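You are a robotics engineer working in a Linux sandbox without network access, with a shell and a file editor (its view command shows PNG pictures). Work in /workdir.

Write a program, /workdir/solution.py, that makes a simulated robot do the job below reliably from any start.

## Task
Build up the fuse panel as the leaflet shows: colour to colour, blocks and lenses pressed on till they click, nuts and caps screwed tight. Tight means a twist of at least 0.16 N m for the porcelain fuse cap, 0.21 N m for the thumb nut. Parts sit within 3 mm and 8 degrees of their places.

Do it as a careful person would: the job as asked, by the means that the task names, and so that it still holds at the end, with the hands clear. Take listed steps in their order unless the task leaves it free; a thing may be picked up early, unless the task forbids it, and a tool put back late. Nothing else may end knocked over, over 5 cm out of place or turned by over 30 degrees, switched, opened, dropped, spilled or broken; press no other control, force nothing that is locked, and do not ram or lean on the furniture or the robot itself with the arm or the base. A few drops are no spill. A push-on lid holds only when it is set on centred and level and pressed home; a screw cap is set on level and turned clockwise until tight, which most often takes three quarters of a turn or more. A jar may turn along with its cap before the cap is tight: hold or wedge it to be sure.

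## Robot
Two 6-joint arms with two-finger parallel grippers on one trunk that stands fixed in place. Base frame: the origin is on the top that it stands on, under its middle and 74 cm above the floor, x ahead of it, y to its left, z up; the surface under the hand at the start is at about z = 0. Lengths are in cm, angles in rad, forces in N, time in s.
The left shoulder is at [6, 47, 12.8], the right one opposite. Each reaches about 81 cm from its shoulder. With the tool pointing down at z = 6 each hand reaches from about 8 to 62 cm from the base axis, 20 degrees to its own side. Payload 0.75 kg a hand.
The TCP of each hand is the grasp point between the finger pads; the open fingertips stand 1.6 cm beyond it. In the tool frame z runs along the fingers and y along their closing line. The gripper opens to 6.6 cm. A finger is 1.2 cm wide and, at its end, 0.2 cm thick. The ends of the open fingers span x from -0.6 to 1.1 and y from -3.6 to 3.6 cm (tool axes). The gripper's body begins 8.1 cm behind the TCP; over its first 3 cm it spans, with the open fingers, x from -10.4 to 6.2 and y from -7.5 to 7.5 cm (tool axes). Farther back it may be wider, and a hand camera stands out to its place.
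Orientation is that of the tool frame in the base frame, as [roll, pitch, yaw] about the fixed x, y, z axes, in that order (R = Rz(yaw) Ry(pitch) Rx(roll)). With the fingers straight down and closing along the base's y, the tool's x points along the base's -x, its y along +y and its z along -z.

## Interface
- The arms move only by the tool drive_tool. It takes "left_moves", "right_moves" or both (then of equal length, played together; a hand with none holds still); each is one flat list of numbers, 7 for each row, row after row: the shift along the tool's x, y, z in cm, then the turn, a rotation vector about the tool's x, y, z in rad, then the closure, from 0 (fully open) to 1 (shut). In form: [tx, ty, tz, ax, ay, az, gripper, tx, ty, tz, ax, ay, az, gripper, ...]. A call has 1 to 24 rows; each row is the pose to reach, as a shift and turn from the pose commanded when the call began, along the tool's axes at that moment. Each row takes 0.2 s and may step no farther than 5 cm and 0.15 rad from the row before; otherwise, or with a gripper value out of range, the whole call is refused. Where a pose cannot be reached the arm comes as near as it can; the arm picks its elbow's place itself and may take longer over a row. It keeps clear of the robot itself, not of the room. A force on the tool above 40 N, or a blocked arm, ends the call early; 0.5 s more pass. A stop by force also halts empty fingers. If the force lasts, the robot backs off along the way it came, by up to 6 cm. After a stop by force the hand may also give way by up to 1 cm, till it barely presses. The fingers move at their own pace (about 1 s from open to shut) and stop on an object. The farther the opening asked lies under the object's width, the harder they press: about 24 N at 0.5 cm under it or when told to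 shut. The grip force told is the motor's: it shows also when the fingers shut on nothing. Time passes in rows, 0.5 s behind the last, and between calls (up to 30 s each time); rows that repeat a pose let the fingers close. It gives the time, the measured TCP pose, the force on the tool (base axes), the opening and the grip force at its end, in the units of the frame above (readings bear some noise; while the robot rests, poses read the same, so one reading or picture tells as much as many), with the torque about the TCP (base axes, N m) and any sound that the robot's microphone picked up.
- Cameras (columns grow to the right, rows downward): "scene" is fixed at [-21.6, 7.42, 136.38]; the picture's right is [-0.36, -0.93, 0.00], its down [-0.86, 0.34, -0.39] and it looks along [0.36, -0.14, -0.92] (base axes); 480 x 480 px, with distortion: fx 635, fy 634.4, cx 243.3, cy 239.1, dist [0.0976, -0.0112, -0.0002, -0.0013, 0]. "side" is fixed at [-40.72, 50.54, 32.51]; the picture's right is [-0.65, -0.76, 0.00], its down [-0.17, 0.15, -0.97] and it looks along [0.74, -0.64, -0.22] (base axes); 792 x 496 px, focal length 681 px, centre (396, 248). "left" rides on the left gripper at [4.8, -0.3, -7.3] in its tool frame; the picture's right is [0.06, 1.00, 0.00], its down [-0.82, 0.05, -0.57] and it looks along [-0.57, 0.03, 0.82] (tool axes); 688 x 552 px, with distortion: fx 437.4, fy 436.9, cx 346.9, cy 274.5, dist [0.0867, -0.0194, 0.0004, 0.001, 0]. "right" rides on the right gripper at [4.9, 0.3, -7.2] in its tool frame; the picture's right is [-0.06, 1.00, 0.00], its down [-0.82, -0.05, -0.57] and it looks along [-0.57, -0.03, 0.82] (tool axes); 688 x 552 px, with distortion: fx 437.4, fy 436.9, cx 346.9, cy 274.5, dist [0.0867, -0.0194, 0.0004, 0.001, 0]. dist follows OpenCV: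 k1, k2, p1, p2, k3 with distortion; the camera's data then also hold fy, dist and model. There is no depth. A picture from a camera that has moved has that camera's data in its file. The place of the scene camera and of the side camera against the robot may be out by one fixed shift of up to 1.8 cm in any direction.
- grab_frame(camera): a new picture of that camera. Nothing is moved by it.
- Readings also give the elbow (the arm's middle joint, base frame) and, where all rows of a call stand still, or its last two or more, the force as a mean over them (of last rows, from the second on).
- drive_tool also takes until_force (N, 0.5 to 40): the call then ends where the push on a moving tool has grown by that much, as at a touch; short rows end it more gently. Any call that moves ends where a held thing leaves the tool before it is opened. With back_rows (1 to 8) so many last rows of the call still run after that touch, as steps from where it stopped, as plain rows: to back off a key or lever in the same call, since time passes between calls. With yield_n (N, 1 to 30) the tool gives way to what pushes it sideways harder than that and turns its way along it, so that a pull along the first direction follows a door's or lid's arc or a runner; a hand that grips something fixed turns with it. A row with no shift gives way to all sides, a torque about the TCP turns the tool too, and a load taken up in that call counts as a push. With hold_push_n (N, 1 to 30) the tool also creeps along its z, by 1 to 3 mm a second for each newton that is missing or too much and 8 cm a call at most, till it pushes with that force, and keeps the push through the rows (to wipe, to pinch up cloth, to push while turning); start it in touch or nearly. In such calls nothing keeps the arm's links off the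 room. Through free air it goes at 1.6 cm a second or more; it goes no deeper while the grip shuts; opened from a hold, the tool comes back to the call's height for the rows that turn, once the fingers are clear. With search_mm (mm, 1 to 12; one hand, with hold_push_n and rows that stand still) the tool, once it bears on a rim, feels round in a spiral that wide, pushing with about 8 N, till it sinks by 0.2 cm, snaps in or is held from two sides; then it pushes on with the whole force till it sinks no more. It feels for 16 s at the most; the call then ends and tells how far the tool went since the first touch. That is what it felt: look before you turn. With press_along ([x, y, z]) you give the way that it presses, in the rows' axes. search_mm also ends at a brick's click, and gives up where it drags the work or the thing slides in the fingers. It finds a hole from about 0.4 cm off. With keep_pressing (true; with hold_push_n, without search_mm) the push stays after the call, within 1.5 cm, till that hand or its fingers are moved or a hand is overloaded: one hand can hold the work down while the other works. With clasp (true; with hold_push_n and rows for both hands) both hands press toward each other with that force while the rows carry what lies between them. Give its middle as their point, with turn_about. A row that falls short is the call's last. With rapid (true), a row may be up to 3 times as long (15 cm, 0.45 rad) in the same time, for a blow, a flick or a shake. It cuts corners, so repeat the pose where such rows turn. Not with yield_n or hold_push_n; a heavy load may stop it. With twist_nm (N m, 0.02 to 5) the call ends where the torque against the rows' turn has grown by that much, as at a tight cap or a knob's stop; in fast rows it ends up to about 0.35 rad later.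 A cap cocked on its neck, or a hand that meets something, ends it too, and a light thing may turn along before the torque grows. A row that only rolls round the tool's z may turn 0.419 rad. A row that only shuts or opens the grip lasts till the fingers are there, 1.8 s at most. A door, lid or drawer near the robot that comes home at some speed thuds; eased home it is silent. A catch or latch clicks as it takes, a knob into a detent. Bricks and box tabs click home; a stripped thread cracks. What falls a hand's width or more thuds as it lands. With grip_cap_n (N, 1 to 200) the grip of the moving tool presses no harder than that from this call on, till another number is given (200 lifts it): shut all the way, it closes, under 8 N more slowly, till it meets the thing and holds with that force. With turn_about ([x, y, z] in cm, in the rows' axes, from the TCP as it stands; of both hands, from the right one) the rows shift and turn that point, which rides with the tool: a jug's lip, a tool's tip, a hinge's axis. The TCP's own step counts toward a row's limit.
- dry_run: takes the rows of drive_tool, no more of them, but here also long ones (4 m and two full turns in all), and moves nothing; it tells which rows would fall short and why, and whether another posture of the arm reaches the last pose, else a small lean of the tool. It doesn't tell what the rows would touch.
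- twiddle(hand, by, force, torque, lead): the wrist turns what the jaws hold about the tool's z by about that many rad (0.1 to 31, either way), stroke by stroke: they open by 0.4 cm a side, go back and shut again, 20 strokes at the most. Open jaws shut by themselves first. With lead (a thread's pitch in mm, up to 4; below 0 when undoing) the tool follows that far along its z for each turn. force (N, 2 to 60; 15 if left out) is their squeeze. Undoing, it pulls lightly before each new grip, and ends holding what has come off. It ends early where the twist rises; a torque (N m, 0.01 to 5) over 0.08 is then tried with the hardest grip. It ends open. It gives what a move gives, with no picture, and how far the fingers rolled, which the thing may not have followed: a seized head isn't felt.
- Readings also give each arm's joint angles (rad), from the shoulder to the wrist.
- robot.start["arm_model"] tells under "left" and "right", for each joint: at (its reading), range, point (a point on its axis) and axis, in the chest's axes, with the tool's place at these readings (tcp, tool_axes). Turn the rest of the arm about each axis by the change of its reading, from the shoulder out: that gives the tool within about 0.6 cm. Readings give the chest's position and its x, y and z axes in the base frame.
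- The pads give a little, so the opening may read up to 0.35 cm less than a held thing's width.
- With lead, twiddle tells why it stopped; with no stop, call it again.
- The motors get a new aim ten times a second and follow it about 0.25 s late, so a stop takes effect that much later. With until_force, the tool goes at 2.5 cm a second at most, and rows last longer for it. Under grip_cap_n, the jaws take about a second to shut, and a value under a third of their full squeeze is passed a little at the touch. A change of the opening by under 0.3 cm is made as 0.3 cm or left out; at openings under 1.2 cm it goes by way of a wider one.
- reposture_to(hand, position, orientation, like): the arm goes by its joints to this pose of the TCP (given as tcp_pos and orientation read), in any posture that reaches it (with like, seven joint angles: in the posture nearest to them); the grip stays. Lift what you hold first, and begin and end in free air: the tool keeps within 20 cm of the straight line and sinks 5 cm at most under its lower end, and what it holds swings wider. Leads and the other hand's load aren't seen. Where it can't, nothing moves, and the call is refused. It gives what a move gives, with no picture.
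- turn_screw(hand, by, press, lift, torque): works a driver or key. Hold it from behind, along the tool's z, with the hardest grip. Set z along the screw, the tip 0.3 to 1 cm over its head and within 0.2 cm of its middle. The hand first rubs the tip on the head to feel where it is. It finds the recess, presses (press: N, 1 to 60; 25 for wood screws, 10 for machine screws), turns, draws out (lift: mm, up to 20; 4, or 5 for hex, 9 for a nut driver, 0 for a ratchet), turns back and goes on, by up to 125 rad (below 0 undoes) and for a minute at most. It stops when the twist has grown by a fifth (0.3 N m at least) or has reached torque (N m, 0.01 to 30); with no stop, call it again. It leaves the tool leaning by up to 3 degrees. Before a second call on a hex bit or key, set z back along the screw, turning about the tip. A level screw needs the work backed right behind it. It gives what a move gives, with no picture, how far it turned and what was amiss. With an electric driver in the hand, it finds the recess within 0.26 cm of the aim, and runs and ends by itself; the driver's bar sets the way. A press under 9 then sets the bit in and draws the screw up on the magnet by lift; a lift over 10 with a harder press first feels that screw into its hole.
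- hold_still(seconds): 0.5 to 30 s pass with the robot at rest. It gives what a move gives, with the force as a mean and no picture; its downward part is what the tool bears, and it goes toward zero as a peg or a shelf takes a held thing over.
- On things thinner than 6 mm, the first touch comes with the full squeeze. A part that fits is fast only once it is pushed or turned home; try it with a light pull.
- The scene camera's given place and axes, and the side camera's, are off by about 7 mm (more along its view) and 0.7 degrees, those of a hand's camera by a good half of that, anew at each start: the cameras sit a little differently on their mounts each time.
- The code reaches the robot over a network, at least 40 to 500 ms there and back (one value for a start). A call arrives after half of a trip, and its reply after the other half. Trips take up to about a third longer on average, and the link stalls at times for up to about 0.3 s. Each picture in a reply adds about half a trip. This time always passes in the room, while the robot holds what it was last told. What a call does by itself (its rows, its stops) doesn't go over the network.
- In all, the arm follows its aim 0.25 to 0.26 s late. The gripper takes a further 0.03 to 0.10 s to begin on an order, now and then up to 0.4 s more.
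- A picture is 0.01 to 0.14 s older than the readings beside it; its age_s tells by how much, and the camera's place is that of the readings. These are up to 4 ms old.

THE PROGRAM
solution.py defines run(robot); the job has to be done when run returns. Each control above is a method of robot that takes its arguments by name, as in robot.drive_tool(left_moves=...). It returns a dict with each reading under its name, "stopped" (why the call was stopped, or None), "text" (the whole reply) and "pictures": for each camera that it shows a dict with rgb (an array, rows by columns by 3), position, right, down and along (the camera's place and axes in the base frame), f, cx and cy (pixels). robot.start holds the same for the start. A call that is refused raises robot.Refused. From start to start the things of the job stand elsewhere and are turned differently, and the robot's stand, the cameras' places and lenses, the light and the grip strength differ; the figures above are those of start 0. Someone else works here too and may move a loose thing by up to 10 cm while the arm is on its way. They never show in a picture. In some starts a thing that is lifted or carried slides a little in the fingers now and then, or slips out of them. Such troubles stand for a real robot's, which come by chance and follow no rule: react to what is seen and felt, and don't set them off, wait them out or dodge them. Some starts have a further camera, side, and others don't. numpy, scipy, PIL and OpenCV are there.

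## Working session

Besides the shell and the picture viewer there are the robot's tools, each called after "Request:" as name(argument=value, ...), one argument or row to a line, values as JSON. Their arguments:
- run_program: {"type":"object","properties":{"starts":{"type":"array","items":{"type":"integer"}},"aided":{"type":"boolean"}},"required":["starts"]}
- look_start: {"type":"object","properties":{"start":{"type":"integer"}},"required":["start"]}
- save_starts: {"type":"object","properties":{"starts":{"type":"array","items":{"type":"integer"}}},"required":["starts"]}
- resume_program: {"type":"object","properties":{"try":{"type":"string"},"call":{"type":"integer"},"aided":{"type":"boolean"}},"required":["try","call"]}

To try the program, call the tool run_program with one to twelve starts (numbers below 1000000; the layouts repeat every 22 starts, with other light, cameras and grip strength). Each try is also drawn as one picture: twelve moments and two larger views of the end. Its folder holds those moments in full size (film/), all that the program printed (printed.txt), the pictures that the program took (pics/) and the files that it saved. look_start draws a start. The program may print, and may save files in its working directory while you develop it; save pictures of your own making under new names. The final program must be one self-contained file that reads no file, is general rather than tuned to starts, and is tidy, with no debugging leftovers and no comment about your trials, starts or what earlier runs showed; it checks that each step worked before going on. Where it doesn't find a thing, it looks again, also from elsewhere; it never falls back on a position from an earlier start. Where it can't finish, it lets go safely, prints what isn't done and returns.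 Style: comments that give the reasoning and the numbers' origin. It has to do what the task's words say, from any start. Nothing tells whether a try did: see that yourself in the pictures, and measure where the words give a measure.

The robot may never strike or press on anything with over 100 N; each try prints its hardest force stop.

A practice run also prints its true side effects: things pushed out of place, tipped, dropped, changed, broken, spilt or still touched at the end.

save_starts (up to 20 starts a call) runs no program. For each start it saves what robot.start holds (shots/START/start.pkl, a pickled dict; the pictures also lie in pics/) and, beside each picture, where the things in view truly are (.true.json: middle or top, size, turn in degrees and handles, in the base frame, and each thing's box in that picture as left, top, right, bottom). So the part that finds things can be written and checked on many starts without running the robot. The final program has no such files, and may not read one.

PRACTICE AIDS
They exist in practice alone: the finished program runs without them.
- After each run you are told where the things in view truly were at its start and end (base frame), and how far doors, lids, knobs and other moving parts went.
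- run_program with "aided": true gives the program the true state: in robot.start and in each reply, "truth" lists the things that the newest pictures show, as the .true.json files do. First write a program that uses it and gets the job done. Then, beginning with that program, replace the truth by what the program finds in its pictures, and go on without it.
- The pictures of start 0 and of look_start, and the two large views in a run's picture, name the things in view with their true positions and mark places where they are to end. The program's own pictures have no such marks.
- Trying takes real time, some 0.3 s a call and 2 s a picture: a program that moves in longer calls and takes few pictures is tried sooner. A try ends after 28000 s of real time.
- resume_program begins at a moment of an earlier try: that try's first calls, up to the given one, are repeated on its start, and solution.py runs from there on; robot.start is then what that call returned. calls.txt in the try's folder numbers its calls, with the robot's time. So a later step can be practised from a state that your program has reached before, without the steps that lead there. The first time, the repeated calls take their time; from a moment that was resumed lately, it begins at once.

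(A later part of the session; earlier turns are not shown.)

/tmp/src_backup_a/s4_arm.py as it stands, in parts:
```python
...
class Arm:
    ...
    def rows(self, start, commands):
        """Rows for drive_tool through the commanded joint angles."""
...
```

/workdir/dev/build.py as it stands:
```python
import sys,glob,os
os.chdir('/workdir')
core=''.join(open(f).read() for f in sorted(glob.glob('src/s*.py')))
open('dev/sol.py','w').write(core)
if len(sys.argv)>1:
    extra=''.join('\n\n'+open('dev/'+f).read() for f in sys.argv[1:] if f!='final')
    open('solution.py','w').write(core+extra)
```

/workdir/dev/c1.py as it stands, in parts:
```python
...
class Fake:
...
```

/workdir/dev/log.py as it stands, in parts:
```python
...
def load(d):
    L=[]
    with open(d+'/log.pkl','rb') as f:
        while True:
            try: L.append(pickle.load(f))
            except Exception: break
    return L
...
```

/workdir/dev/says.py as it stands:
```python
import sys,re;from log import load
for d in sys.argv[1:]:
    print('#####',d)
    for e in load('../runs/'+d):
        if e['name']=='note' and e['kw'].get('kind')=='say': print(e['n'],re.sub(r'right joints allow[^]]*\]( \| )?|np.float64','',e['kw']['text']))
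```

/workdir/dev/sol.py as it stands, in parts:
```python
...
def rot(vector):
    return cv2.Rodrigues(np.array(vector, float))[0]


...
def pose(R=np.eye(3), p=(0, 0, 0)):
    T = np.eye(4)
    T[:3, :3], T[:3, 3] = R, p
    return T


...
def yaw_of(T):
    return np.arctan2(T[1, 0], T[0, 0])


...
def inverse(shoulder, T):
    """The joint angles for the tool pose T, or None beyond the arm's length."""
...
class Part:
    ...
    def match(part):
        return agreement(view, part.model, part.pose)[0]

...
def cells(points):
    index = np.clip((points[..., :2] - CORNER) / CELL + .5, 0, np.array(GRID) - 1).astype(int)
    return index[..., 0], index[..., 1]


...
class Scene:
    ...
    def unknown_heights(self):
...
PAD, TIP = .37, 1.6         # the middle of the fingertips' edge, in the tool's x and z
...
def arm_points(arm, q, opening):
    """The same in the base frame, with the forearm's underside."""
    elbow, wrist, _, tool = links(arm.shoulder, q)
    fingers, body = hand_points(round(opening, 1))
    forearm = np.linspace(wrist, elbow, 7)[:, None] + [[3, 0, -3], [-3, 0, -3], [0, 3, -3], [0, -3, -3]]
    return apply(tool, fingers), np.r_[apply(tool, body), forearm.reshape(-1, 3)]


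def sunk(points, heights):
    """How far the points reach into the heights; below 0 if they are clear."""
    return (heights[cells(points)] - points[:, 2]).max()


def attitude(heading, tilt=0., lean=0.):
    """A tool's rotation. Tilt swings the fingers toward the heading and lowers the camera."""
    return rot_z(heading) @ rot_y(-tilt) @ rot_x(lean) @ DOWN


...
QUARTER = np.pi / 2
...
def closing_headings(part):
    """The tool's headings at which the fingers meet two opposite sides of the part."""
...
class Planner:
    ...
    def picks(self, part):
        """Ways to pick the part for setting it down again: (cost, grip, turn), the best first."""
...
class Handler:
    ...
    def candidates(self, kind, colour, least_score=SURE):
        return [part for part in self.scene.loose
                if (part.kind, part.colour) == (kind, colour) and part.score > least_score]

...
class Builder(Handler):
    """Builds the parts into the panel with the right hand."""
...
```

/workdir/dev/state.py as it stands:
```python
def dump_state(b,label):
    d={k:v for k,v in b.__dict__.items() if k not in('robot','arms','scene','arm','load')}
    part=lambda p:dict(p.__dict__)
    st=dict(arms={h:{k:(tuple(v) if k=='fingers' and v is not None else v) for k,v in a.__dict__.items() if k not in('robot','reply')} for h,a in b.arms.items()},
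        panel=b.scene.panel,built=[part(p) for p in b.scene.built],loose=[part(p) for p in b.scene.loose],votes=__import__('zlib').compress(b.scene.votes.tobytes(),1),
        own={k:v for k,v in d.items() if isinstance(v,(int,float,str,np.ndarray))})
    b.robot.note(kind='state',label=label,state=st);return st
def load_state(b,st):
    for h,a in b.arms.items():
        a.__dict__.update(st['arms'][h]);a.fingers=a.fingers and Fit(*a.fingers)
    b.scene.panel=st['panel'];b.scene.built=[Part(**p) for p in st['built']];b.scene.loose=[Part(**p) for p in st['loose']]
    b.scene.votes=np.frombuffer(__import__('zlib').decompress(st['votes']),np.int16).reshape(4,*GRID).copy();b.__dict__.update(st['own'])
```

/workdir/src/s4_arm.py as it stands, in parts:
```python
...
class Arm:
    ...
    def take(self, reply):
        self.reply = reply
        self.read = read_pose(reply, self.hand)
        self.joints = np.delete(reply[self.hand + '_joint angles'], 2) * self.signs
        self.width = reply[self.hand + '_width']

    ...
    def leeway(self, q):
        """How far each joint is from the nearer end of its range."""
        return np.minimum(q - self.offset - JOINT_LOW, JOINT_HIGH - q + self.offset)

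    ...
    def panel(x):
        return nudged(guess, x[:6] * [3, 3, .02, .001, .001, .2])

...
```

```bash
cd /workdir/dev; python3 says.py 012_start4 | awk '$1>=670' | cut -c1-260 | head -70; cat c1.py | head -40
```

```text
670    press 13.00 1.20  part [ 0.01 -4.16  4.54] tilt 0.2 q6 0.019 F [-1.1, -6.3, 12.9] tw -0.068 w 1.98/33 heard: snap
671    press 1.50 1.00  part [ 0.01 -4.16  4.54] tilt 0.2 q6 0.017 F [-0.7, -0.8, -2.5] tw -0.006 w 1.95/33 
672    set_opening 3.48  tips [-0.09 -4.64  5.15] tilt 0.8 q6 0.017 F [0.0, -0.9, -0.3] tw 0.035 w 3.45/0 
673    slide 0.30  tips [-0.12 -4.66  9.52] tilt 0.6 q6 0.024 F [-0.8, -1.7, -1.8] tw 0.037 w 3.45/0 
673  fasten lens False -> True
676  seated lens [-0.02  0.02 -0.01] tilt 0.4 q 0.76 True truth ([(array([ 0.02, -0.  ]), 0, [4.5, 6.6])], [15.3, -22.7], 177.0)
677 @@ job ('lens', 'orange') call 677 t 1326.7
677  choose orange lens cost 15.8 right tilt 20 [ 32.5 -40.    1. ]
680  choose orange lens cost 15.8 right tilt 20 [ 32.5 -40.    1. ]
682  choose orange lens cost 15.8 right tilt 20 [ 32.5 -40.    1. ]
685  inspect right orange lens [ 10.25 -35.21   1.  ] 0.87 -> (array([-0.08,  0.12,  0.01]), '0.89 up 1.0')
693  inspect right orange lens [ 10.17 -35.09   1.01] 0.89 -> (array([ 0.03, -0.  , -0.  ]), '0.91 up 1.0')
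693  choose orange lens cost 15.8 right tilt 20 [ 32.5 -40.    1. ]
695  inspect right orange lens [ 10.2  -35.1    1.01] 0.91 -> (array([-0.03, -0.01,  0.  ]), '0.90 up 1.0')
703  inspect right orange lens [ 10.18 -35.11   1.01] 0.90 -> (array([0.04, 0.01, 0.01]), '0.91 up 1.0')
703  choose orange lens cost 22.9 right tilt 20 [ 32.5 -40.    1. ]
705  inspect right orange lens [ 10.21 -35.1    1.02] 0.91 -> (array([-0.  , -0.01, -0.  ]), '0.92 up 1.0')
713  inspect right orange lens [ 10.21 -35.11   1.02] 0.92 -> (array([ 0.  , -0.01, -0.  ]), '0.89 up 1.0')
713  choose orange lens cost 26.8 right tilt 20 [ 32.5 -40.    1. ]
715  inspect right orange lens [ 10.21 -35.12   1.01] 0.89 -> (array([-0.03,  0.01,  0.  ]), '0.91 up 1.0')
723  inspect right orange lens [ 10.18 -35.11   1.02] 0.91 -> (array([ 0.01, -0.01, -0.  ]), '0.89 up 1.0')
723  choose orange lens cost 28.8 right tilt 20 [ 32.5 -40.    1. ]
725  inspect right orange lens [ 10.19 -35.11   1.02] 0.89 -> (array([ 0.02,  0.02, -0.  ]), '0.89 up 1.0')
733  inspect right orange lens [ 10.21 -35.09   1.01] 0.89 -> (array([-0.02,  0.  , -0.  ]), '0.91 up 1.0')
733  search lens orange [ 10.19 -35.09   1.01]
783  search lens orange [ 10.19 -35.09   1.01]
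837  search lens orange [ 10.19 -35.09   1.01]
887 TROUBLE no orange lens is to be had ['run', 'build', 'fetch', 'choose']
887  empty_hands lost False
894  seated lens [ 0.02 -0.02 -0.16] tilt 0.2 q 0.03 True truth ([], [15.3, -22.7], 177.0)
897  seated lens [ 0.01 -0.01 -0.01] tilt 0.0 q 0.04 True truth ([], [15.3, -22.7], 177.0)
900  seated lens [-0.01  0.01  0.  ] tilt 0.1 q 0.01 True truth ([], [15.3, -22.7], 177.0)
900  search lens orange [ 10.19 -35.09   1.01]
951  search lens orange [ 10.19 -35.09   1.01]
1003  search lens orange [ 10.19 -35.09   1.01]
1055 TROUBLE no orange lens is to be had ['run', 'build', 'fetch', 'choose']
1055  empty_hands lost False
1061  seated lens [ 0.04  0.01 -0.19] tilt 0.2 q 0.05 True truth ([], [15.3, -22.7], 177.0)
1064  seated lens [-0.02 -0.02  0.01] tilt 0.1 q 0.03 True truth ([], [15.3, -22.7], 177.0)
1067  seated lens [ 0.   -0.   -0.02] tilt 0.0 q 0.01 True truth ([], [15.3, -22.7], 177.0)
1067  salvage lens
1077  stray None truth ([(array([ 0.02, -4.2 ]), 0, [4.5, 6.6]), (array([ 4.43, 12.85]), 0, [0.0, 2.1]), (array([-6.49, -4.25]), 0, [4.5, 6.6])], [15.3, -22.7], 177.0)
1077  search lens orange [ 10.19 -35.09   1.01]
1127  search lens orange [ 10.19 -35.09   1.01]
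1181  search lens orange [ 10.19 -35.09   1.01]
1235 TROUBLE no orange lens is to be had ['run', 'build', 'fetch', 'choose']
1235  empty_hands lost False
1242  seated lens [ 0.01 -0.01 -0.03] tilt 0.0 q 0.03 True truth ([], [15.3, -22.7], 177.0)
1245  seated lens [-0.01 -0.    0.05] tilt 0.0 q 0.04 True truth ([], [15.3, -22.7], 177.0)
1248  seated lens [ 0.  0. -0.] tilt 0.0 q 0.01 True truth ([], [15.3, -22.7], 177.0)
1248  salvage lens
1258  stray None truth ([(array([ 0.02, -4.2 ]), 0, [4.5, 6.6]), (array([ 4.43, 12.85]), 0, [0.0, 2.1]), (array([-6.49, -4.25]), 0, [4.5, 6.6])], [15.3, -22.7], 177.0)
1258  search lens orange [ 10.19 -35.09   1.01]
1312  search lens orange [ 10.19 -35.09   1.01]
1366  search lens orange [ 10.19 -35.09   1.01]
1420 TROUBLE no orange lens is to be had ['run', 'build', 'fetch', 'choose']
1420  empty_hands lost False
1427  seated lens [-0.    0.02  0.02] tilt 0.1 q 0.05 True truth ([], [15.3, -22.7], 177.0)
1430  seated lens [0.01 0.02 0.  ] tilt 0.1 q 0.04 True truth ([], [15.3, -22.7], 177.0)
1433  seated lens [ 0. -0.  0.] tilt 0.0 q 0.01 True truth ([], [15.3, -22.7], 177.0)
1433  salvage lens
1443  stray None truth ([(array([ 0.02, -4.2 ]), 0, [4.5, 6.6]), (array([ 4.43, 12.85]), 0, [0.0, 2.1]), (array([-6.49, -4.25]), 0, [4.5, 6.6])], [15.3, -22.7], 177.0)
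1443  search lens orange [ 10.19 -35.09   1.01]
1496  search lens orange [ 10.19 -35.09   1.01]
1552  search lens orange [ 10.19 -35.09   1.01]
1608 TROUBLE no orange lens is to be had ['run', 'build', 'fetch', 'choose']
1608  empty_hands lost False
1614  seated lens [ 0.01 -0.   -0.02] tilt 0.0 q 0.03 True truth ([], [15.3, -22.7], 177.0)
1617  seated lens [0.02 0.02 0.04] tilt 0.1 q 0.04 True truth ([], [15.3, -22.7], 177.0)
1620  seated lens [-0.   -0.01  0.07] tilt 0.1 q 0.01 True truth ([], [15.3, -22.7], 177.0)
from sol import *; from log import load,rgb; from mont import mont
import time
np.set_printoptions(precision=2,suppress=True,linewidth=190)
class Fake:
    def __init__(s,L):
        s.start=L[0]['r']
def replay(d):
    L=load(d);R=Fake(L);A={h:Arm(R,h) for h in('left','right')};V=[];note={}
    for e in L[1:]:
        if 'left_width' in e['r']:
            for a in A.values(): a.take(e['r'])
        if e['name']=='note': note=e['kw']
        if e['name']=='grab_frame' and e['kw']['camera'] in A:
            h=e['kw']['camera'];c=dict(e['r']['pictures'][h]);c['rgb']=rgb(c);v=View(A[h],c);v.n=e['n'];v.note=note;v.truth=e['r'].get('truth');V.append(v)
    return L,A,V
def tpose(t): return pose(rot_z(np.radians(t['yaw'])),[*t['centre'][:2],0])
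if __name__=='__main__':
  for st in range(4):
    L,A,V=replay(f'../runs/004_start{st}');a=A['right'];V=[v for v in V if v.arm is a][:46]
    TP=tpose([t for t in L[0]['r']['truth'] if t['name']=='fuse panel'][0]);m=bare_panel();t0=time.time()
    S=[]
    for v in V:
        f=fit(v,m,TP,[3,3,3,.1,.1,.1],start=scan(v,m,TP))
        if f.quality>.6 and f.count>120: S.append((v,v.camera,f))
    t1=time.time()
    P=a.calibrate(V[:4],S[:10],TP,[2,2,.02,.001,.001,.1]);t2=time.time()
    print(st,len(S),'t',t1-t0,t2-t1,'off',np.degrees(a.offset),'flex',a.flex*1000,'mount',a.mount[:3,3],'panel',difference(P,TP),'sc',a.scatter.std())
    E=[]
    for v,c,f in S[10:]:
        v.refresh();g=fit(v,m,P,[3,3,3,.1,.1,.1]);E.append(np.r_[10*(g.pose@inv(P)@v.tool-v.tool)[:3,3],np.degrees(difference(g.pose,P)[3:])])
    print('   test',np.mean(E,0),np.std(E,0))
```

```bash
cd /workdir/dev; cat > m1.py <<'E'
# all moves in batch 012 that fell short / had remarks
from log import load
import re,sys,collections,numpy as np
for st in range(12):
    L=load('../runs/012_start%d'%st);C=collections.Counter()
    for e in L:
        t=e['r'].get('text')
        if not t: continue
        for l in t.split('\n'):
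            if re.match(r'(clock|left|right|chest|stops so far)',l): continue
            C[re.sub(r'-?\d+\.?\d*','#',l)[:170]]+=1
    if st==0: ALL=C
    else: ALL+=C
for k,v in ALL.most_common(): print(v,k)
E
python3 m1.py | cut -c1-220 | head -50
```

```text
3156 taken
160 stopped in row # (right hand): the force on the tool changed by as much as was asked; the commanded pose now lies on the row's line, as far along as the tool got
110 stopped in row # (right hand): the torque grew by the amount asked; the commanded pose is now the measured one
59 heard: snap
32 stopped in row # (left hand): the force on the tool changed by as much as was asked; the commanded pose now lies on the row's line, as far along as the tool got
22 the right tool went since the first touch: [#, #, #]
6 stopped in row # (right hand): it sank and bears again, or is held from two sides; the commanded pose is now the measured one
2 stopped in row # (right hand): the held thing left the tool; the commanded pose is now the measured one
1 stopped in row # (left hand): the held thing left the tool; the commanded pose is now the measured one
```

```bash
cd /workdir/dev; cat > m2.py <<'E'
from rp import *
import sys
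L=load('../runs/012_start4')
for e in L:
    if 683<=e['n']<=694 and e['name']=='drive_tool':
        r=e['r'];rows=np.array(e['kw'].get('right_moves',[0]*7)).reshape(-1,7)
        print(e['n'],len(rows),rows[-1],{k:v for k,v in e['kw'].items() if 'moves' not in k},r['right_tcp_pos'],r['right_orientation'],r['right_joint angles'],r['right_force'],r['right_width'],r['clock'])
print([e for e in L if e['n']==687 and e['name']=='drive_tool'][0]['r']['text'])
E
python3 m2.py; ls ../runs/012_start4/film | head -30
```

```text
683 20 [ 7.31  8.15  7.13 -0.26  0.13 -2.33  0.41] {} [16.7, -34.97, 13.14] [2.929, 0.096, -0.475] [0.808, -0.45, 0.0, 2.354, 0.03, 1.468, -1.876] [0.9, 1.0, 2.6] 3.87 1346.3
684 12 [-2.91  0.34  7.55 -0.07 -0.06 -0.96  0.41] {} [12.4, -35.26, 7.73] [3.052, 0.316, 0.494] [0.974, -0.38, 0.0, 2.524, 0.066, 1.321, -2.704] [1.0, -0.3, 3.0] 3.87 1348.9
686 6 [ 0.4  -0.81  4.53  0.01 -0.01 -0.02  0.41] {'until_force': 14} [12.39, -35.27, 7.72] [3.052, 0.318, 0.494] [0.974, -0.38, 0.0, 2.524, 0.066, 1.319, -2.704] [0.6, 0.4, 2.2] 3.87 1349.9
687 9 [ 0.4  -0.89  5.71  0.01 -0.01 -0.01  0.41] {'until_force': 14} [12.38, -35.28, 7.71] [3.052, 0.318, 0.494] [0.974, -0.38, 0.0, 2.525, 0.066, 1.319, -2.704] [0.4, 0.2, 2.2] 3.87 1350.7
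688 6 [ 0.38 -0.93  5.71  0.01 -0.01 -0.02  0.41] {} [12.37, -35.28, 7.7] [3.052, 0.318, 0.494] [0.974, -0.38, 0.0, 2.525, 0.066, 1.319, -2.704] [1.5, 0.4, 1.8] 3.87 1351.5
689 6 [ 0.39 -0.93  5.69  0.01 -0.01 -0.02  0.41] {} [12.36, -35.27, 7.69] [3.054, 0.317, 0.499] [0.974, -0.38, 0.0, 2.525, 0.068, 1.319, -2.709] [0.4, 1.4, 1.8] 3.87 1352.5
690 1 [0. 0. 0. 0. 0. 0. 1.] {} [12.38, -35.26, 7.61] [3.056, 0.318, 0.502] [0.974, -0.379, 0.0, 2.525, 0.068, 1.316, -2.712] [1.0, -1.2, 2.1] 0.0 1353.8
691 1 [0.   0.   0.   0.   0.   0.   0.41] {} [12.36, -35.27, 7.6] [3.056, 0.319, 0.503] [0.974, -0.379, 0.0, 2.527, 0.068, 1.316, -2.712] [0.2, -1.0, 1.4] 3.9 1355.2
692 5 [ 0.53 -0.51  1.58  0.01 -0.01  0.    0.41] {} [12.36, -35.28, 7.6] [3.056, 0.319, 0.503] [0.974, -0.379, 0.0, 2.527, 0.068, 1.316, -2.712] [1.7, 0.4, 0.3] 3.9 1356.0
694 6 [ 0.75 -0.51  1.39  0.01 -0.    0.    0.41] {} [12.26, -34.93, 6.44] [3.061, 0.333, 0.497] [0.976, -0.33, 0.0, 2.538, 0.082, 1.267, -2.716] [1.6, 1.7, 1.6] 3.9 1359.0
clock: 1350.7
left_tcp_pos: [30.84, 42.51, 26.0]
left_orientation: [3.121, 0.021, 2.767]
left_force: [-0.5, 0.5, -0.4]
left_torque: [0.0, 0.02, -0.01]
left_width: 3.87
left_finger_force: 0.1
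left_joint angles: [0.192, -0.363, 0.0, 1.833, -0.016, 1.649, -0.185]
left_elbow: [1.01, 47.99, 42.99]
right_tcp_pos: [12.38, -35.28, 7.71]
right_orientation: [3.052, 0.318, 0.494]
right_force: [0.4, 0.2, 2.2]
right_torque: [-0.05, 0.04, -0.06]
right_width: 3.87
right_finger_force: 0.0
right_joint angles: [0.974, -0.38, 0.0, 2.525, 0.066, 1.319, -2.704]
right_elbow: [2.81, -51.62, 42.89]
right hand out of reach, approached as far as the arm can: row 1 (row 1: the arm would meet the robot's body; short by 0.8 cm and 0.017 rad)
right joints allow a turn about the tool's z of: [0.0, -0.349]
chest position: [-0.0, 0.01, 12.79]
chest axes: [[1.0, 0.0, 0.0], [0.0, 1.0, 0.0], [0.0, 0.0, 1.0]]
00_0s.png
01_76s.png
02_182s.png
03_359s.png
04_693s.png
05_956s.png
06_1454s.png
07_1994s.png
08_2592s.png
09_3029s.png
10_3542s.png
11_3941s.png
```

```bash
cd /workdir/dev; cat > m3.py <<'E'
from log import load
import re,sys,collections,numpy as np,glob
np.set_printoptions(precision=2,suppress=True,linewidth=200)
for d in sorted(glob.glob('../runs/01[12]_start*')):
    L=load(d);n=0
    for e in L:
        t=e['r'].get('text')
        if not t: continue
        for l in t.split('\n'):
            if 'out of reach' in l:
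                h=l.split()[0];n+=1
                if n<=6 and not(d.endswith('012_start4') and e['n']>690): print(d[8:],e['n'],l[:6],l[55:230],e['r'][h+'_tcp_pos'],np.delete(e['r'][h+'_joint angles'],2))
    if d.endswith('012_start4'): print([k for k in [e for e in L if e['n']==687][0]['r']])
E
python3 m3.py | cut -c1-300
```

```text
011_start1 567 right  an: row 15 (row 15: the arm would meet the robot's body; short by 0.0 cm and 0.087 rad) [5.15, -11.03, 7.01] [ 1.62  0.13  1.96 -0.06  1.06 -0.76]
011_start1 568 right  an: row 1 (row 1: the arm would meet the robot's body; short by 0.0 cm and 0.122 rad) [5.14, -11.03, 7.01] [ 1.62  0.13  1.96 -0.06  1.06 -0.76]
011_start1 569 right  an: row 1 (row 1: the arm would meet the robot's body; short by 0.0 cm and 0.122 rad) [5.14, -11.03, 7.01] [ 1.62  0.13  1.96 -0.06  1.06 -0.76]
011_start1 570 right  an: row 5 (row 5: the arm would meet the robot's body; short by 0.0 cm and 0.0 rad) [5.14, -11.02, 7.0] [ 1.62  0.13  1.96 -0.06  1.06 -0.76]
011_start1 572 right  an: row 2 (row 2: the arm would meet the robot's body; short by 0.7 cm and 0.122 rad) [5.07, -11.11, 6.09] [ 1.62  0.15  1.97 -0.06  1.03 -0.72]
011_start1 573 right  an: row 2 (row 2: the arm would meet the robot's body; short by 0.1 cm and 0.105 rad) [5.06, -11.13, 6.05] [ 1.62  0.15  1.97 -0.06  1.03 -0.72]
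011_start12 905 right  an: row 2 (row 2: the arm would meet the robot's body; short by 0.4 cm and 0.0 rad) [19.24, -39.77, 2.01] [ 0.06 -0.02  2.54  0.36  1.15  0.36]
011_start12 906 right  an: row 1 (row 1: the arm would meet the robot's body; short by 0.5 cm and 0.0 rad) [19.23, -39.77, 2.01] [ 0.06 -0.02  2.54  0.36  1.15  0.36]
011_start12 907 right  an: row 1 (row 1: the arm would meet the robot's body; short by 0.5 cm and 0.0 rad) [19.21, -39.76, 2.0] [ 0.06 -0.02  2.54  0.36  1.15  0.36]
012_start1 651 right  an: row 5 (row 5: the arm would meet the robot's body; short by 0.6 cm and 0.175 rad) [4.97, -11.02, 6.33] [ 1.63  0.14  1.97 -0.06  1.03 -0.22]
012_start1 652 right  an: row 1 (row 1: the arm would meet the robot's body; short by 0.1 cm and 0.14 rad) [4.96, -11.01, 6.33] [ 1.63  0.14  1.97 -0.06  1.03 -0.22]
012_start1 653 right  an: row 2 (row 2: the arm would meet the robot's body; short by 0.2 cm and 0.105 rad) [4.96, -11.0, 6.34] [ 1.63  0.14  1.96 -0.06  1.03 -0.22]
012_start1 654 right  an: row 1 (row 1: the arm would meet the robot's body; short by 0.0 cm and 0.07 rad) [4.95, -10.99, 6.34] [ 1.63  0.14  1.96 -0.06  1.03 -0.22]
012_start1 655 right  an: row 2 (row 2: the arm would meet the robot's body; short by 0.1 cm and 0.105 rad) [4.95, -10.98, 6.34] [ 1.63  0.14  1.96 -0.06  1.03 -0.22]
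012_start1 656 right  an: row 1 (row 1: the arm would meet the robot's body; short by 0.0 cm and 0.07 rad) [4.94, -10.97, 6.35] [ 1.63  0.14  1.96 -0.06  1.03 -0.22]
012_start4 684 right  an: row 10 (row 10: the arm would meet the robot's body; short by 1.7 cm and 0.0 rad) [12.4, -35.26, 7.73] [ 0.97 -0.38  2.52  0.07  1.32 -2.7 ]
012_start4 686 right  an: row 1 (row 1: the arm would meet the robot's body; short by 1.1 cm and 0.017 rad) [12.39, -35.27, 7.72] [ 0.97 -0.38  2.52  0.07  1.32 -2.7 ]
012_start4 687 right  an: row 1 (row 1: the arm would meet the robot's body; short by 0.8 cm and 0.017 rad) [12.38, -35.28, 7.71] [ 0.97 -0.38  2.52  0.07  1.32 -2.7 ]
012_start4 688 right  an: row 1 (row 1: the arm would meet the robot's body; short by 1.3 cm and 0.017 rad) [12.37, -35.28, 7.7] [ 0.97 -0.38  2.52  0.07  1.32 -2.7 ]
012_start4 689 right  an: row 1 (row 1: the arm would meet the robot's body; short by 1.4 cm and 0.017 rad) [12.36, -35.27, 7.69] [ 0.97 -0.38  2.52  0.07  1.32 -2.71]
['stopped', 'text', 'clock', 'left_tcp_pos', 'left_orientation', 'left_force', 'left_torque', 'left_width', 'left_finger_force', 'left_joint angles', 'left_elbow', 'right_tcp_pos', 'right_orientation', 'right_force', 'right_torque', 'right_width', 'right_finger_force', 'right_joint angles', 'right_e
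```

View /workdir/runs/012_start4/film/06_1454s.png

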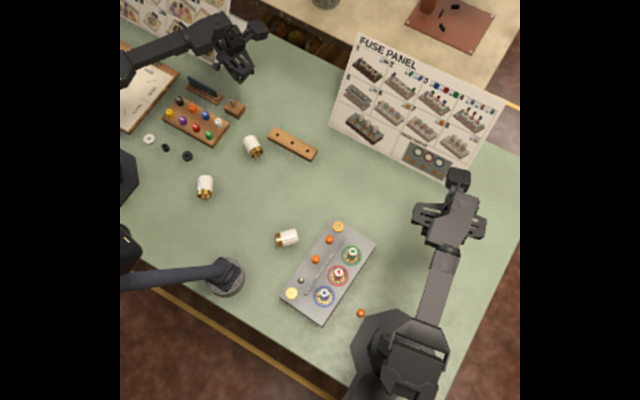

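```bash
cd /workdir/dev; python3 build.py; cat > m4.py <<'E'
from rp import *
def at(d,call):
    L=load('../runs/'+d);b=Builder(Fake(L))
    e=[e for e in L if e['name']=='note' and e['kw'].get('kind')=='state' and e['n']<=call][-1]
    load_state(b,e['kw']['state'])
    r=[x for x in L if x['n']<=e['n'] and 'left_width' in x['r']][-1]['r']
    for a in b.arms.values(): a.take(r)
    return b,L
def show(b,T,name='t.png',extra=[]):
    h=np.maximum(T.known,0);u=b.scene.unknown_heights()
    im=np.dstack([np.clip(h*25,0,255),np.clip(h*12,0,255),np.clip(u*25,0,255)]).astype(np.uint8)
    for p in extra: im[cells(p)]=(0,255,0)
    cv2.imwrite('../v/'+name,cv2.resize(im[::-1,::-1],None,fx=1.6,fy=1.6,interpolation=cv2.INTER_NEAREST))
if __name__=='__main__':
    b,L=at('012_start9',900)
    print([(str(p),p.waist,p.pose[:3,2],round(p.score,2)) for p in b.scene.loose],b.scene.panel[:3,3],yaw_of(b.scene.panel))
    p=b.candidates('cap','white')[0];P=Planner(b.scene,b.arms,p);show(b,P.terrain,extra=[p.points])
    print(P.picks(p))
    for arm,heading,turn in product((P.left,P.right),closing_headings(p),(0,QUARTER,-QUARTER)):
        turning = rot(-turn * attitude(heading)[:, 1])
        if turn and (turning @ p.pose[:3, 2])[2] < p.pose[2, 2] + .5: continue
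        for tilt in (-np.sign(turn) * np.radians([35, 45, 55]) if turn else np.radians([0, 20, -20, 35, -35])):
            R=attitude(heading,tilt);tool=pose(R,p.waist-R@[PAD,0,TIP-.8]);q=inverse(arm.shoulder,tool)
            f,bd=arm_points(arm,q,6.) if q is not None else (None,None)
            print(arm.hand,round(np.degrees(heading)),round(turn,1),round(np.degrees(tilt)),q,q is not None and ('%.2f %.2f %.2f'%(arm.leeway(q).min(),sunk(f,P.terrain.close),sunk(bd,P.terrain.near))))
E
python3 m4.py
```

```text
[('white cap', array([12.33, -0.96,  2.07]), array([-0.62,  0.78,  0.  ]), np.float64(0.85))] [ 19.55 -24.4    0.04] 2.9839446266422267
[(np.float64(0.3157897894966566), Grip(arm=<sol.Arm object at 0x7fd10416d310>, tool=array([[-0.62,  0.78,  0.  , 12.56],
       [ 0.78,  0.62,  0.  , -1.25],
       [ 0.  ,  0.  , -1.  ,  2.67],
       [ 0.  ,  0.  ,  0.  ,  1.  ]]), held=array([[ 0.  , -0.  ,  1.  , -3.23],
       [-0.  , -1.  ,  0.  ,  0.  ],
       [ 1.  , -0.  , -0.  ,  0.6 ],
       [ 0.  ,  0.  ,  0.  ,  1.  ]]), span=np.float64(4.139999999087924), opening=np.float64(5.939999999087924), back=np.float64(4.570268220059391)), 0), (np.float64(0.3157897894966579), Grip(arm=<sol.Arm object at 0x7fd0eaedf770>, tool=array([[-0.62,  0.78,  0.  , 12.56],
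       [ 0.78,  0.62,  0.  , -1.25],
       [ 0.  ,  0.  , -1.  ,  2.67],
       [ 0.  ,  0.  ,  0.  ,  1.  ]]), held=array([[ 0.  , -0.  ,  1.  , -3.23],
       [-0.  , -1.  ,  0.  ,  0.  ],
       [ 1.  , -0.  , -0.  ,  0.6 ],
       [ 0.  ,  0.  ,  0.  ,  1.  ]]), span=np.float64(4.139999999087924), opening=np.float64(5.939999999087924), back=np.float64(4.570268220059391)), 0), (np.float64(0.5235987755982988), Grip(arm=<sol.Arm object at 0x7fd0eaedf770>, tool=array([[ 0.58, -0.78, -0.21, 12.24],
       [-0.74, -0.62,  0.27, -0.85],
       [-0.34,  0.  , -0.94,  2.76],
       [ 0.  ,  0.  ,  0.  ,  1.  ]]), held=array([[ 0.34, -0.  , -0.94,  3.75],
       [ 0.  ,  1.  ,  0.  , -0.  ],
       [ 0.94, -0.  ,  0.34, -0.63],
       [ 0.  ,  0.  ,  0.  ,  1.  ]]), span=np.float64(4.139999999087925), opening=np.float64(5.939999999087925), back=np.float64(4.664731094885847)), 0), (np.float64(0.5235987755982988), Grip(arm=<sol.Arm object at 0x7fd0eaedf770>, tool=array([[-0.58,  0.78, -0.21, 12.67],
       [ 0.74,  0.62,  0.27, -1.39],
       [ 0.34,  0.  , -0.94,  2.51],
       [ 0.  ,  0.  ,  0.  ,  1.  ]]), held=array([[-0.34,  0.  ,  0.94, -3.01],
       [-0.  , -1.  ,  0.  ,  0.  ],
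       [ 0.94, -0.  ,  0.34, -0.63],
       [ 0.  ,  0.  ,  0.  ,  1.  ]]), span=np.float64(4.139999999087924), opening=np.float64(5.939999999087924), back=np.float64(4.934069068242837)), 0), (np.float64(0.5633520726844649), Grip(arm=<sol.Arm object at 0x7fd10416d310>, tool=array([[ 0.58, -0.78, -0.21, 12.24],
       [-0.74, -0.62,  0.27, -0.85],
       [-0.34,  0.  , -0.94,  2.76],
       [ 0.  ,  0.  ,  0.  ,  1.  ]]), held=array([[ 0.34, -0.  , -0.94,  3.75],
       [ 0.  ,  1.  ,  0.  , -0.  ],
       [ 0.94, -0.  ,  0.34, -0.63],
       [ 0.  ,  0.  ,  0.  ,  1.  ]]), span=np.float64(4.139999999087925), opening=np.float64(5.939999999087925), back=np.float64(4.664731094885847)), 0), (np.float64(0.6258108157347301), Grip(arm=<sol.Arm object at 0x7fd10416d310>, tool=array([[-0.58,  0.78, -0.21, 12.67],
       [ 0.74,  0.62,  0.27, -1.39],
       [ 0.34,  0.  , -0.94,  2.51],
       [ 0.  ,  0.  ,  0.  ,  1.  ]]), held=array([[-0.34,  0.  ,  0.94, -3.01],
       [-0.  , -1.  ,  0.  ,  0.  ],
       [ 0.94, -0.  ,  0.34, -0.63],
       [ 0.  ,  0.  ,  0.  ,  1.  ]]), span=np.float64(4.139999999087924), opening=np.float64(5.939999999087924), back=np.float64(4.934069068242837)), 0), (np.float64(0.916297857297023), Grip(arm=<sol.Arm object at 0x7fd0eaedf770>, tool=array([[ 0.51, -0.78, -0.36, 12.35],
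       [-0.64, -0.62,  0.45, -0.99],
       [-0.57,  0.  , -0.82,  2.77],
       [ 0.  ,  0.  ,  0.  ,  1.  ]]), held=array([[ 0.57, -0.  , -0.82,  3.32],
       [ 0.  ,  1.  ,  0.  , -0.  ],
       [ 0.82, -0.  ,  0.57, -1.46],
       [ 0.  ,  0.  ,  0.  ,  1.  ]]), span=np.float64(4.139999999087925), opening=np.float64(5.939999999087925), back=np.float64(5.099415928973506)), 0), (np.float64(0.916297857297023), Grip(arm=<sol.Arm object at 0x7fd0eaedf770>, tool=array([[-0.51,  0.78, -0.36, 12.73],
       [ 0.64,  0.62,  0.45, -1.47],
       [ 0.57,  0.  , -0.82,  2.35],
       [ 0.  ,  0.  ,  0.  ,  1.  ]]), held=array([[-0.57,  0.  ,  0.82, -2.58],
       [-0.  , -1.  ,  0.  , -0.  ],
       [ 0.82, -0.  ,  0.57, -1.46],
       [ 0.  ,  0.  ,  0.  ,  1.  ]]), span=np.float64(4.139999999087924), opening=np.float64(5.939999999087924), back=np.float64(5.6175695072486915)), 0), (np.float64(2.001180139244351), Grip(arm=<sol.Arm object at 0x7fd10416d310>, tool=array([[-0.78, -0.62,  0.  , 12.62],
       [-0.62,  0.78,  0.  , -0.73],
       [ 0.  ,  0.  , -1.  ,  2.67],
       [ 0.  ,  0.  ,  0.  ,  1.  ]]), held=array([[ 0.  ,  1.  , -0.  ,  0.37],
       [ 0.  , -0.  ,  1.  , -3.6 ],
       [ 1.  , -0.  , -0.  ,  0.6 ],
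       [ 0.  ,  0.  ,  0.  ,  1.  ]]), span=np.float64(5.800590069622175), opening=6.6, back=np.float64(4.570268220059391)), 0), (np.float64(2.001180139244351), Grip(arm=<sol.Arm object at 0x7fd0eaedf770>, tool=array([[-0.78, -0.62,  0.  , 12.62],
       [-0.62,  0.78,  0.  , -0.73],
       [ 0.  ,  0.  , -1.  ,  2.67],
       [ 0.  ,  0.  ,  0.  ,  1.  ]]), held=array([[ 0.  ,  1.  , -0.  ,  0.37],
       [ 0.  , -0.  ,  1.  , -3.6 ],
       [ 1.  , -0.  , -0.  ,  0.6 ],
       [ 0.  ,  0.  ,  0.  ,  1.  ]]), span=np.float64(5.800590069622175), opening=6.6, back=np.float64(4.570268220059391)), 0), (np.float64(2.5247789148426496), Grip(arm=<sol.Arm object at 0x7fd10416d310>, tool=array([[-0.74, -0.62, -0.27, 12.76],
       [-0.58,  0.78, -0.21, -0.62],
       [ 0.34,  0.  , -0.94,  2.51],
       [ 0.  ,  0.  ,  0.  ,  1.  ]]), held=array([[-0.34,  0.94,  0.  ,  0.37],
       [ 0.  , -0.  ,  1.  , -3.6 ],
       [ 0.94,  0.34, -0.  ,  0.6 ],
       [ 0.  ,  0.  ,  0.  ,  1.  ]]), span=np.float64(5.800590069622175), opening=6.6, back=np.float64(4.934069068242837)), 0), (np.float64(2.5247789148426496), Grip(arm=<sol.Arm object at 0x7fd0eaedf770>, tool=array([[-0.74, -0.62, -0.27, 12.76],
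       [-0.58,  0.78, -0.21, -0.62],
       [ 0.34,  0.  , -0.94,  2.51],
       [ 0.  ,  0.  ,  0.  ,  1.  ]]), held=array([[-0.34,  0.94,  0.  ,  0.37],
       [ 0.  , -0.  ,  1.  , -3.6 ],
       [ 0.94,  0.34, -0.  ,  0.6 ],
       [ 0.  ,  0.  ,  0.  ,  1.  ]]), span=np.float64(5.800590069622175), opening=6.6, back=np.float64(4.934069068242837)), 0), (np.float64(2.5247789148426514), Grip(arm=<sol.Arm object at 0x7fd10416d310>, tool=array([[ 0.74,  0.62, -0.27, 12.22],
       [ 0.58, -0.78, -0.21, -1.05],
       [-0.34,  0.  , -0.94,  2.76],
       [ 0.  ,  0.  ,  0.  ,  1.  ]]), held=array([[ 0.34, -0.94, -0.  ,  0.37],
       [-0.  ,  0.  , -1.  ,  3.6 ],
       [ 0.94,  0.34, -0.  ,  0.6 ],
       [ 0.  ,  0.  ,  0.  ,  1.  ]]), span=np.float64(5.800590069622176), opening=6.6, back=np.float64(4.664731094885847)), 0), (np.float64(2.5247789148426514), Grip(arm=<sol.Arm object at 0x7fd0eaedf770>, tool=array([[ 0.74,  0.62, -0.27, 12.22],
       [ 0.58, -0.78, -0.21, -1.05],
       [-0.34,  0.  , -0.94,  2.76],
       [ 0.  ,  0.  ,  0.  ,  1.  ]]), held=array([[ 0.34, -0.94, -0.  ,  0.37],
       [-0.  ,  0.  , -1.  ,  3.6 ],
       [ 0.94,  0.34, -0.  ,  0.6 ],
       [ 0.  ,  0.  ,  0.  ,  1.  ]]), span=np.float64(5.800590069622176), opening=6.6, back=np.float64(4.664731094885847)), 0), (np.float64(2.9174779965413737), Grip(arm=<sol.Arm object at 0x7fd10416d310>, tool=array([[-0.64, -0.62, -0.45, 12.83],
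       [-0.51,  0.78, -0.36, -0.56],
       [ 0.57,  0.  , -0.82,  2.35],
       [ 0.  ,  0.  ,  0.  ,  1.  ]]), held=array([[-0.57,  0.82,  0.  ,  0.37],
       [ 0.  , -0.  ,  1.  , -3.6 ],
       [ 0.82,  0.57, -0.  ,  0.6 ],
       [ 0.  ,  0.  ,  0.  ,  1.  ]]), span=np.float64(5.800590069622175), opening=6.6, back=np.float64(5.6175695072486915)), 0), (np.float64(2.9174779965413755), Grip(arm=<sol.Arm object at 0x7fd10416d310>, tool=array([[ 0.64,  0.62, -0.45, 12.36],
       [ 0.51, -0.78, -0.36, -0.93],
       [-0.57,  0.  , -0.82,  2.77],
       [ 0.  ,  0.  ,  0.  ,  1.  ]]), held=array([[ 0.57, -0.82, -0.  ,  0.37],
       [-0.  ,  0.  , -1.  ,  3.6 ],
       [ 0.82,  0.57, -0.  ,  0.6 ],
       [ 0.  ,  0.  ,  0.  ,  1.  ]]), span=np.float64(5.800590069622176), opening=6.6, back=np.float64(5.099415928973506)), 0), (np.float64(4.559902776611149), Grip(arm=<sol.Arm object at 0x7fd0eaedf770>, tool=array([[ 0.64,  0.62, -0.45, 12.36],
       [ 0.51, -0.78, -0.36, -0.93],
       [-0.57,  0.  , -0.82,  2.77],
       [ 0.  ,  0.  ,  0.  ,  1.  ]]), held=array([[ 0.57, -0.82, -0.  ,  0.37],
       [-0.  ,  0.  , -1.  ,  3.6 ],
       [ 0.82,  0.57, -0.  ,  0.6 ],
       [ 0.  ,  0.  ,  0.  ,  1.  ]]), span=np.float64(5.800590069622176), opening=6.6, back=np.float64(5.099415928973506)), 0), (np.float64(6.072195717593971), Grip(arm=<sol.Arm object at 0x7fd0eaedf770>, tool=array([[-0.64, -0.62, -0.45, 12.83],
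       [-0.51,  0.78, -0.36, -0.56],
       [ 0.57,  0.  , -0.82,  2.35],
       [ 0.  ,  0.  ,  0.  ,  1.  ]]), held=array([[-0.57,  0.82,  0.  ,  0.37],
       [ 0.  , -0.  ,  1.  , -3.6 ],
       [ 0.82,  0.57, -0.  ,  0.6 ],
       [ 0.  ,  0.  ,  0.  ,  1.  ]]), span=np.float64(5.800590069622175), opening=6.6, back=np.float64(5.6175695072486915)), 0)]
left 128 0 0 [-1.44  0.55  1.45  0.    1.14  2.6 ] 0.44 -1.27 -1.07
left 128 0 20 [-1.38  0.78  1.06 -0.16  1.61  2.68] 0.35 -1.15 -6.00
left 128 0 -20 [-1.53  0.4   1.76  0.31  0.72  2.3 ] 0.41 -1.15 5.88
left 128 0 35 [-1.34  1.04  0.65 -0.27  2.    2.66] 0.16 -1.13 -4.84
left 128 0 -35 [-1.6   0.36  1.94  0.86  0.51  1.74] 0.20 -1.13 9.71
left 128 1.6 -35 [-1.6   0.36  1.94  0.86  0.51  1.74] 0.20 -1.13 9.71
left 128 1.6 -45 [-1.65  0.36  2.04  1.38  0.52  1.2 ] 0.21 2.59 13.63
left 128 1.6 -55 [-1.7   0.4   2.12  1.79  0.64  0.77] 0.14 3.41 15.21
left 308 0 0 [-1.44  0.57  1.41  0.    1.16 -0.54] 0.63 -1.27 -4.87
left 308 0 20 [-1.52  0.41  1.73  0.3   0.74 -0.82] 0.43 -1.15 5.63
left 308 0 -20 [-1.37  0.81  1.01 -0.16  1.63 -0.45] 0.39 -1.15 -5.61
left 308 0 35 [-1.59  0.36  1.92  0.83  0.52 -1.36] 0.21 -1.13 9.29
left 308 0 -35 [-1.33  1.08  0.58 -0.27  2.03 -0.49] 0.11 -1.13 -4.16
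left 308 -1.6 35 [-1.59  0.36  1.92  0.83  0.52 -1.36] 0.21 -1.13 9.29
left 308 -1.6 45 [-1.64  0.36  2.02  1.35  0.51 -1.89] 0.20 -1.15 10.99
left 308 -1.6 55 [-1.69  0.39  2.1   1.77  0.63 -2.34] 0.16 -1.20 14.60
left -142 0 0 [-1.45  0.57  1.42  0.    1.16  1.02] 0.63 -1.27 -4.87
left -142 0 20 [-1.31  0.48  1.61 -0.4   0.95  1.38] 0.64 -1.15 -6.00
left -142 0 -20 [-1.56  0.72  1.19  0.27  1.46  0.85] 0.48 -1.15 5.88
left -142 0 35 [-1.21  0.48  1.71 -0.77  0.91  1.74] 0.60 -1.13 -4.84
left -142 0 -35 [-1.63  0.88  0.98  0.45  1.71  0.81] 0.32 -1.13 9.71
left 38 0 0 [-1.43  0.55  1.44  0.    1.15 -2.1 ] 0.65 -1.27 -7.07
left 38 0 20 [-1.55  0.7   1.21  0.28  1.45 -2.29] 0.50 -1.15 2.81
left 38 0 -20 [-1.3   0.48  1.62 -0.4   0.94 -1.75] 0.63 -1.15 -5.61
left 38 0 35 [-1.62  0.85  1.01  0.45  1.7  -2.33] 0.34 -1.13 9.29
left 38 0 -35 [-1.2   0.48  1.72 -0.77  0.9  -1.38] 0.59 -1.13 -4.16
right 128 0 0 [ 1.44  0.51  1.52  0.    1.11 -0.8 ] 0.69 -1.27 -1.07
right 128 0 20 [ 1.32  0.39  1.76  0.39  0.81 -1.17] 0.52 -1.15 -6.00
right 128 0 -20 [ 1.54  0.7   1.23 -0.22  1.48 -0.65] 0.50 -1.15 5.88
right 128 0 35 [ 1.22  0.37  1.9   0.85  0.71 -1.64] 0.42 -1.13 -4.84
right 128 0 -35 [ 1.59  0.88  0.98 -0.36  1.78 -0.63] 0.32 -1.13 9.71
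right 128 1.6 -35 [ 1.59  0.88  0.98 -0.36  1.78 -0.63] 0.32 -1.13 9.71
right 128 1.6 -45 [ 1.62  1.02  0.79 -0.46  1.98 -0.66] 0.18 2.59 13.63
right 128 1.6 -55 [ 1.64  1.19  0.54 -0.6   2.19 -0.75] -0.03 3.41 15.21
right 308 0 0 [1.43 0.49 1.55 0.   1.1  2.33] 0.62 -1.27 -4.87
right 308 0 20 [ 1.53  0.67  1.26 -0.23  1.47  2.48] 0.47 -1.15 5.63
right 308 0 -20 [1.3  0.39 1.78 0.39 0.8  1.95] 0.51 -1.15 -5.61
right 308 0 35 [ 1.59  0.85  1.02 -0.36  1.77  2.51] 0.35 -1.13 9.29
right 308 0 -35 [1.21 0.37 1.92 0.86 0.71 1.47] 0.42 -1.13 -4.16
right 308 -1.6 35 [ 1.59  0.85  1.02 -0.36  1.77  2.51] 0.35 -1.13 9.29
right 308 -1.6 45 [ 1.62  0.99  0.83 -0.46  1.96  2.48] 0.20 -1.15 10.99
right 308 -1.6 55 [ 1.64  1.15  0.6  -0.6   2.17  2.4 ] -0.01 -1.20 14.60
right -142 0 0 [ 1.44  0.49  1.55  0.    1.1  -2.37] 0.63 -1.27 -4.87
right -142 0 20 [ 1.34  0.68  1.25  0.22  1.49 -2.52] 0.49 -1.15 -6.00
right -142 0 -20 [ 1.56  0.38  1.79 -0.39  0.78 -2.  ] 0.49 -1.15 5.88
right -142 0 35 [ 1.29  0.86  0.99  0.35  1.79 -2.54] 0.33 -1.13 -4.84
right -142 0 -35 [ 1.65  0.36  1.94 -0.87  0.67 -1.51] 0.38 -1.13 9.71
right 38 0 0 [1.43 0.51 1.52 0.   1.11 0.76] 0.69 -1.27 -7.07
right 38 0 20 [ 1.55  0.39  1.77 -0.38  0.79  1.12] 0.50 -1.15 2.81
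right 38 0 -20 [1.34 0.7  1.22 0.21 1.5  0.62] 0.49 -1.15 -5.61
right 38 0 35 [ 1.64  0.36  1.92 -0.85  0.68  1.6 ] 0.39 -1.13 9.29
right 38 0 -35 [1.28 0.89 0.95 0.34 1.8  0.6 ] 0.30 -1.13 -4.16
```

```bash
cd /workdir; ls shots | tr '\n' ' '; python3 - <<'E'
import json,glob,pickle,numpy as np
d=pickle.load(open('shots/0/start.pkl','rb'));print(d.keys());
import pprint;print(json.dumps(d['arm_model']['right'])[:1500])
f=glob.glob('shots/0/pics/*scene.true.json')+glob.glob('shots/0/*scene.true.json');print(f)
t=json.load(open(f[0]));print(json.dumps(t)[:1500])
E
```

```text
0 1 10 11 12 13 14 15 16 17 18 19 2 20 21 22 23 24 25 26 27 28 29 3 30 31 32 33 34 35 36 37 38 39 4 5 6 7 8 9 dict_keys(['stopped', 'text', 'clock', 'left_tcp_pos', 'left_orientation', 'left_force', 'left_torque', 'left_width', 'left_finger_force', 'left_joint angles', 'left_elbow', 'right_tcp_pos', 'right_orientation', 'right_force', 'right_torque', 'right_width', 'right_finger_force', 'right_joint angles', 'right_elbow', 'chest position', 'chest axes', 'pictures', 'arm_model'])
{"at": [0.3365, -0.17261, 0.0, 1.43588, -0.00052, 1.89578, 0.33685], "range": [[-3.05433, 3.05433], [-1.81514, 1.22173], [0.0, 0.0], [0.03491, 3.10669], [-3.05433, 3.05433], [-1.8326, 2.19911], [-3.05433, 3.05433]], "point": [[6.0, -47.0, -4.8], [6.0, -47.0, 0.0], [6.0, -47.0, 0.0], [6.68, -46.76, 30.58], [24.67, -40.47, 36.63], [33.67, -37.32, 39.66], [33.49, -37.39, 29.18]], "axis": [[0.0, 0.0, 1.0], [-0.3301, 0.9439, 0.0], [0.0, 0.0, 0.0], [-0.3301, 0.9439, 0.0], [0.8997, 0.3146, 0.3026], [-0.33, 0.944, -0.0005], [-0.0164, -0.0063, -0.9998]], "slides": [false, false, false, false, false, false, false], "tcp": [33.35, -37.45, 19.69], "tool_axes": [[-0.9999, 0.0015, 0.0156], [0.0014, 1.0, -0.0063], [-0.0157, -0.0063, -0.9999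]]}
['shots/0/pics/000_scene.true.json']
{"time_s": 0.0, "things": [{"name": "fuse panel", "centre": [28.4, -14.6, 3.0], "size": [26.0, 13.6, 6.0], "yaw": -94.0, "tilt": 0, "foot_top_z": [0.0, 6.0], "box": [198, 215, 321, 302]}, {"name": "cover plate", "centre": [44.7, -15.5, 0.9], "size": [26.0, 13.6, 1.7], "yaw": -89.0, "tilt": 0, "foot_top_z": [0.0, 1.7], "box": [188, 159, 298, 242]}, {"name": "green gauge ring", "centre": [12.7, 20.1, 0.9], "size": [2.5, 2.5, 1.8], "yaw": 85.0, "tilt": 0, "foot_top_z": [0.0, 1.8], "box": [127, 370, 140, 384]}, {"name": "green fuse cartridge", "centre": [50.2, 10.4, 2.4], "size": [2.1, 2.1, 4.8], "yaw": 116.0, "tilt": 0, "foot_top_z": [0.0, 4.8], "box": [119, 203, 131, 217]}, {"name": "red gauge ring", "centre": [32.1, 8.2, 0.9], "size": [2.5, 2.5, 1.8], "yaw": 140.0, "tilt": 0, "foot_top_z": [0.0, 1.8], "box": [153, 271, 165, 284]}, {"name": "red fuse cartridge", "centre": [25.9, 13.7, 2.4], "size": [2.1, 2.1, 4.8], "yaw": 26.0, "tilt": 0, "foot_top_z": [0.0, 4.8], "box": [137, 301, 148, 315]}, {"name": "blue gauge ring", "centre": [16.9, -9.1, 0.9], "size": [2.5, 2.5, 1.8], "yaw": -59.0, "tilt": 0, "foot_top_z": [0.0, 1.8], "box": [249, 305, 260, 318]}, {"name": "blue fuse cartridge", "centre": [33.5, 14.5, 2.4], "size": [2.1, 2.1, 4.8], "yaw": -45.0, "tilt": 0, "foot_top_z": [0.0, 4.8], "box": [126, 275, 135, 286]}, {"name": "blue terminal block", "centre": [35.5, -41.7, 0.8], "size": [1.5, 4.6, 2.1], "yaw": -34.0, "tilt": 90, "foot_top_z": [0.0, 1.5], "box": [342, 188, 362, 2
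```

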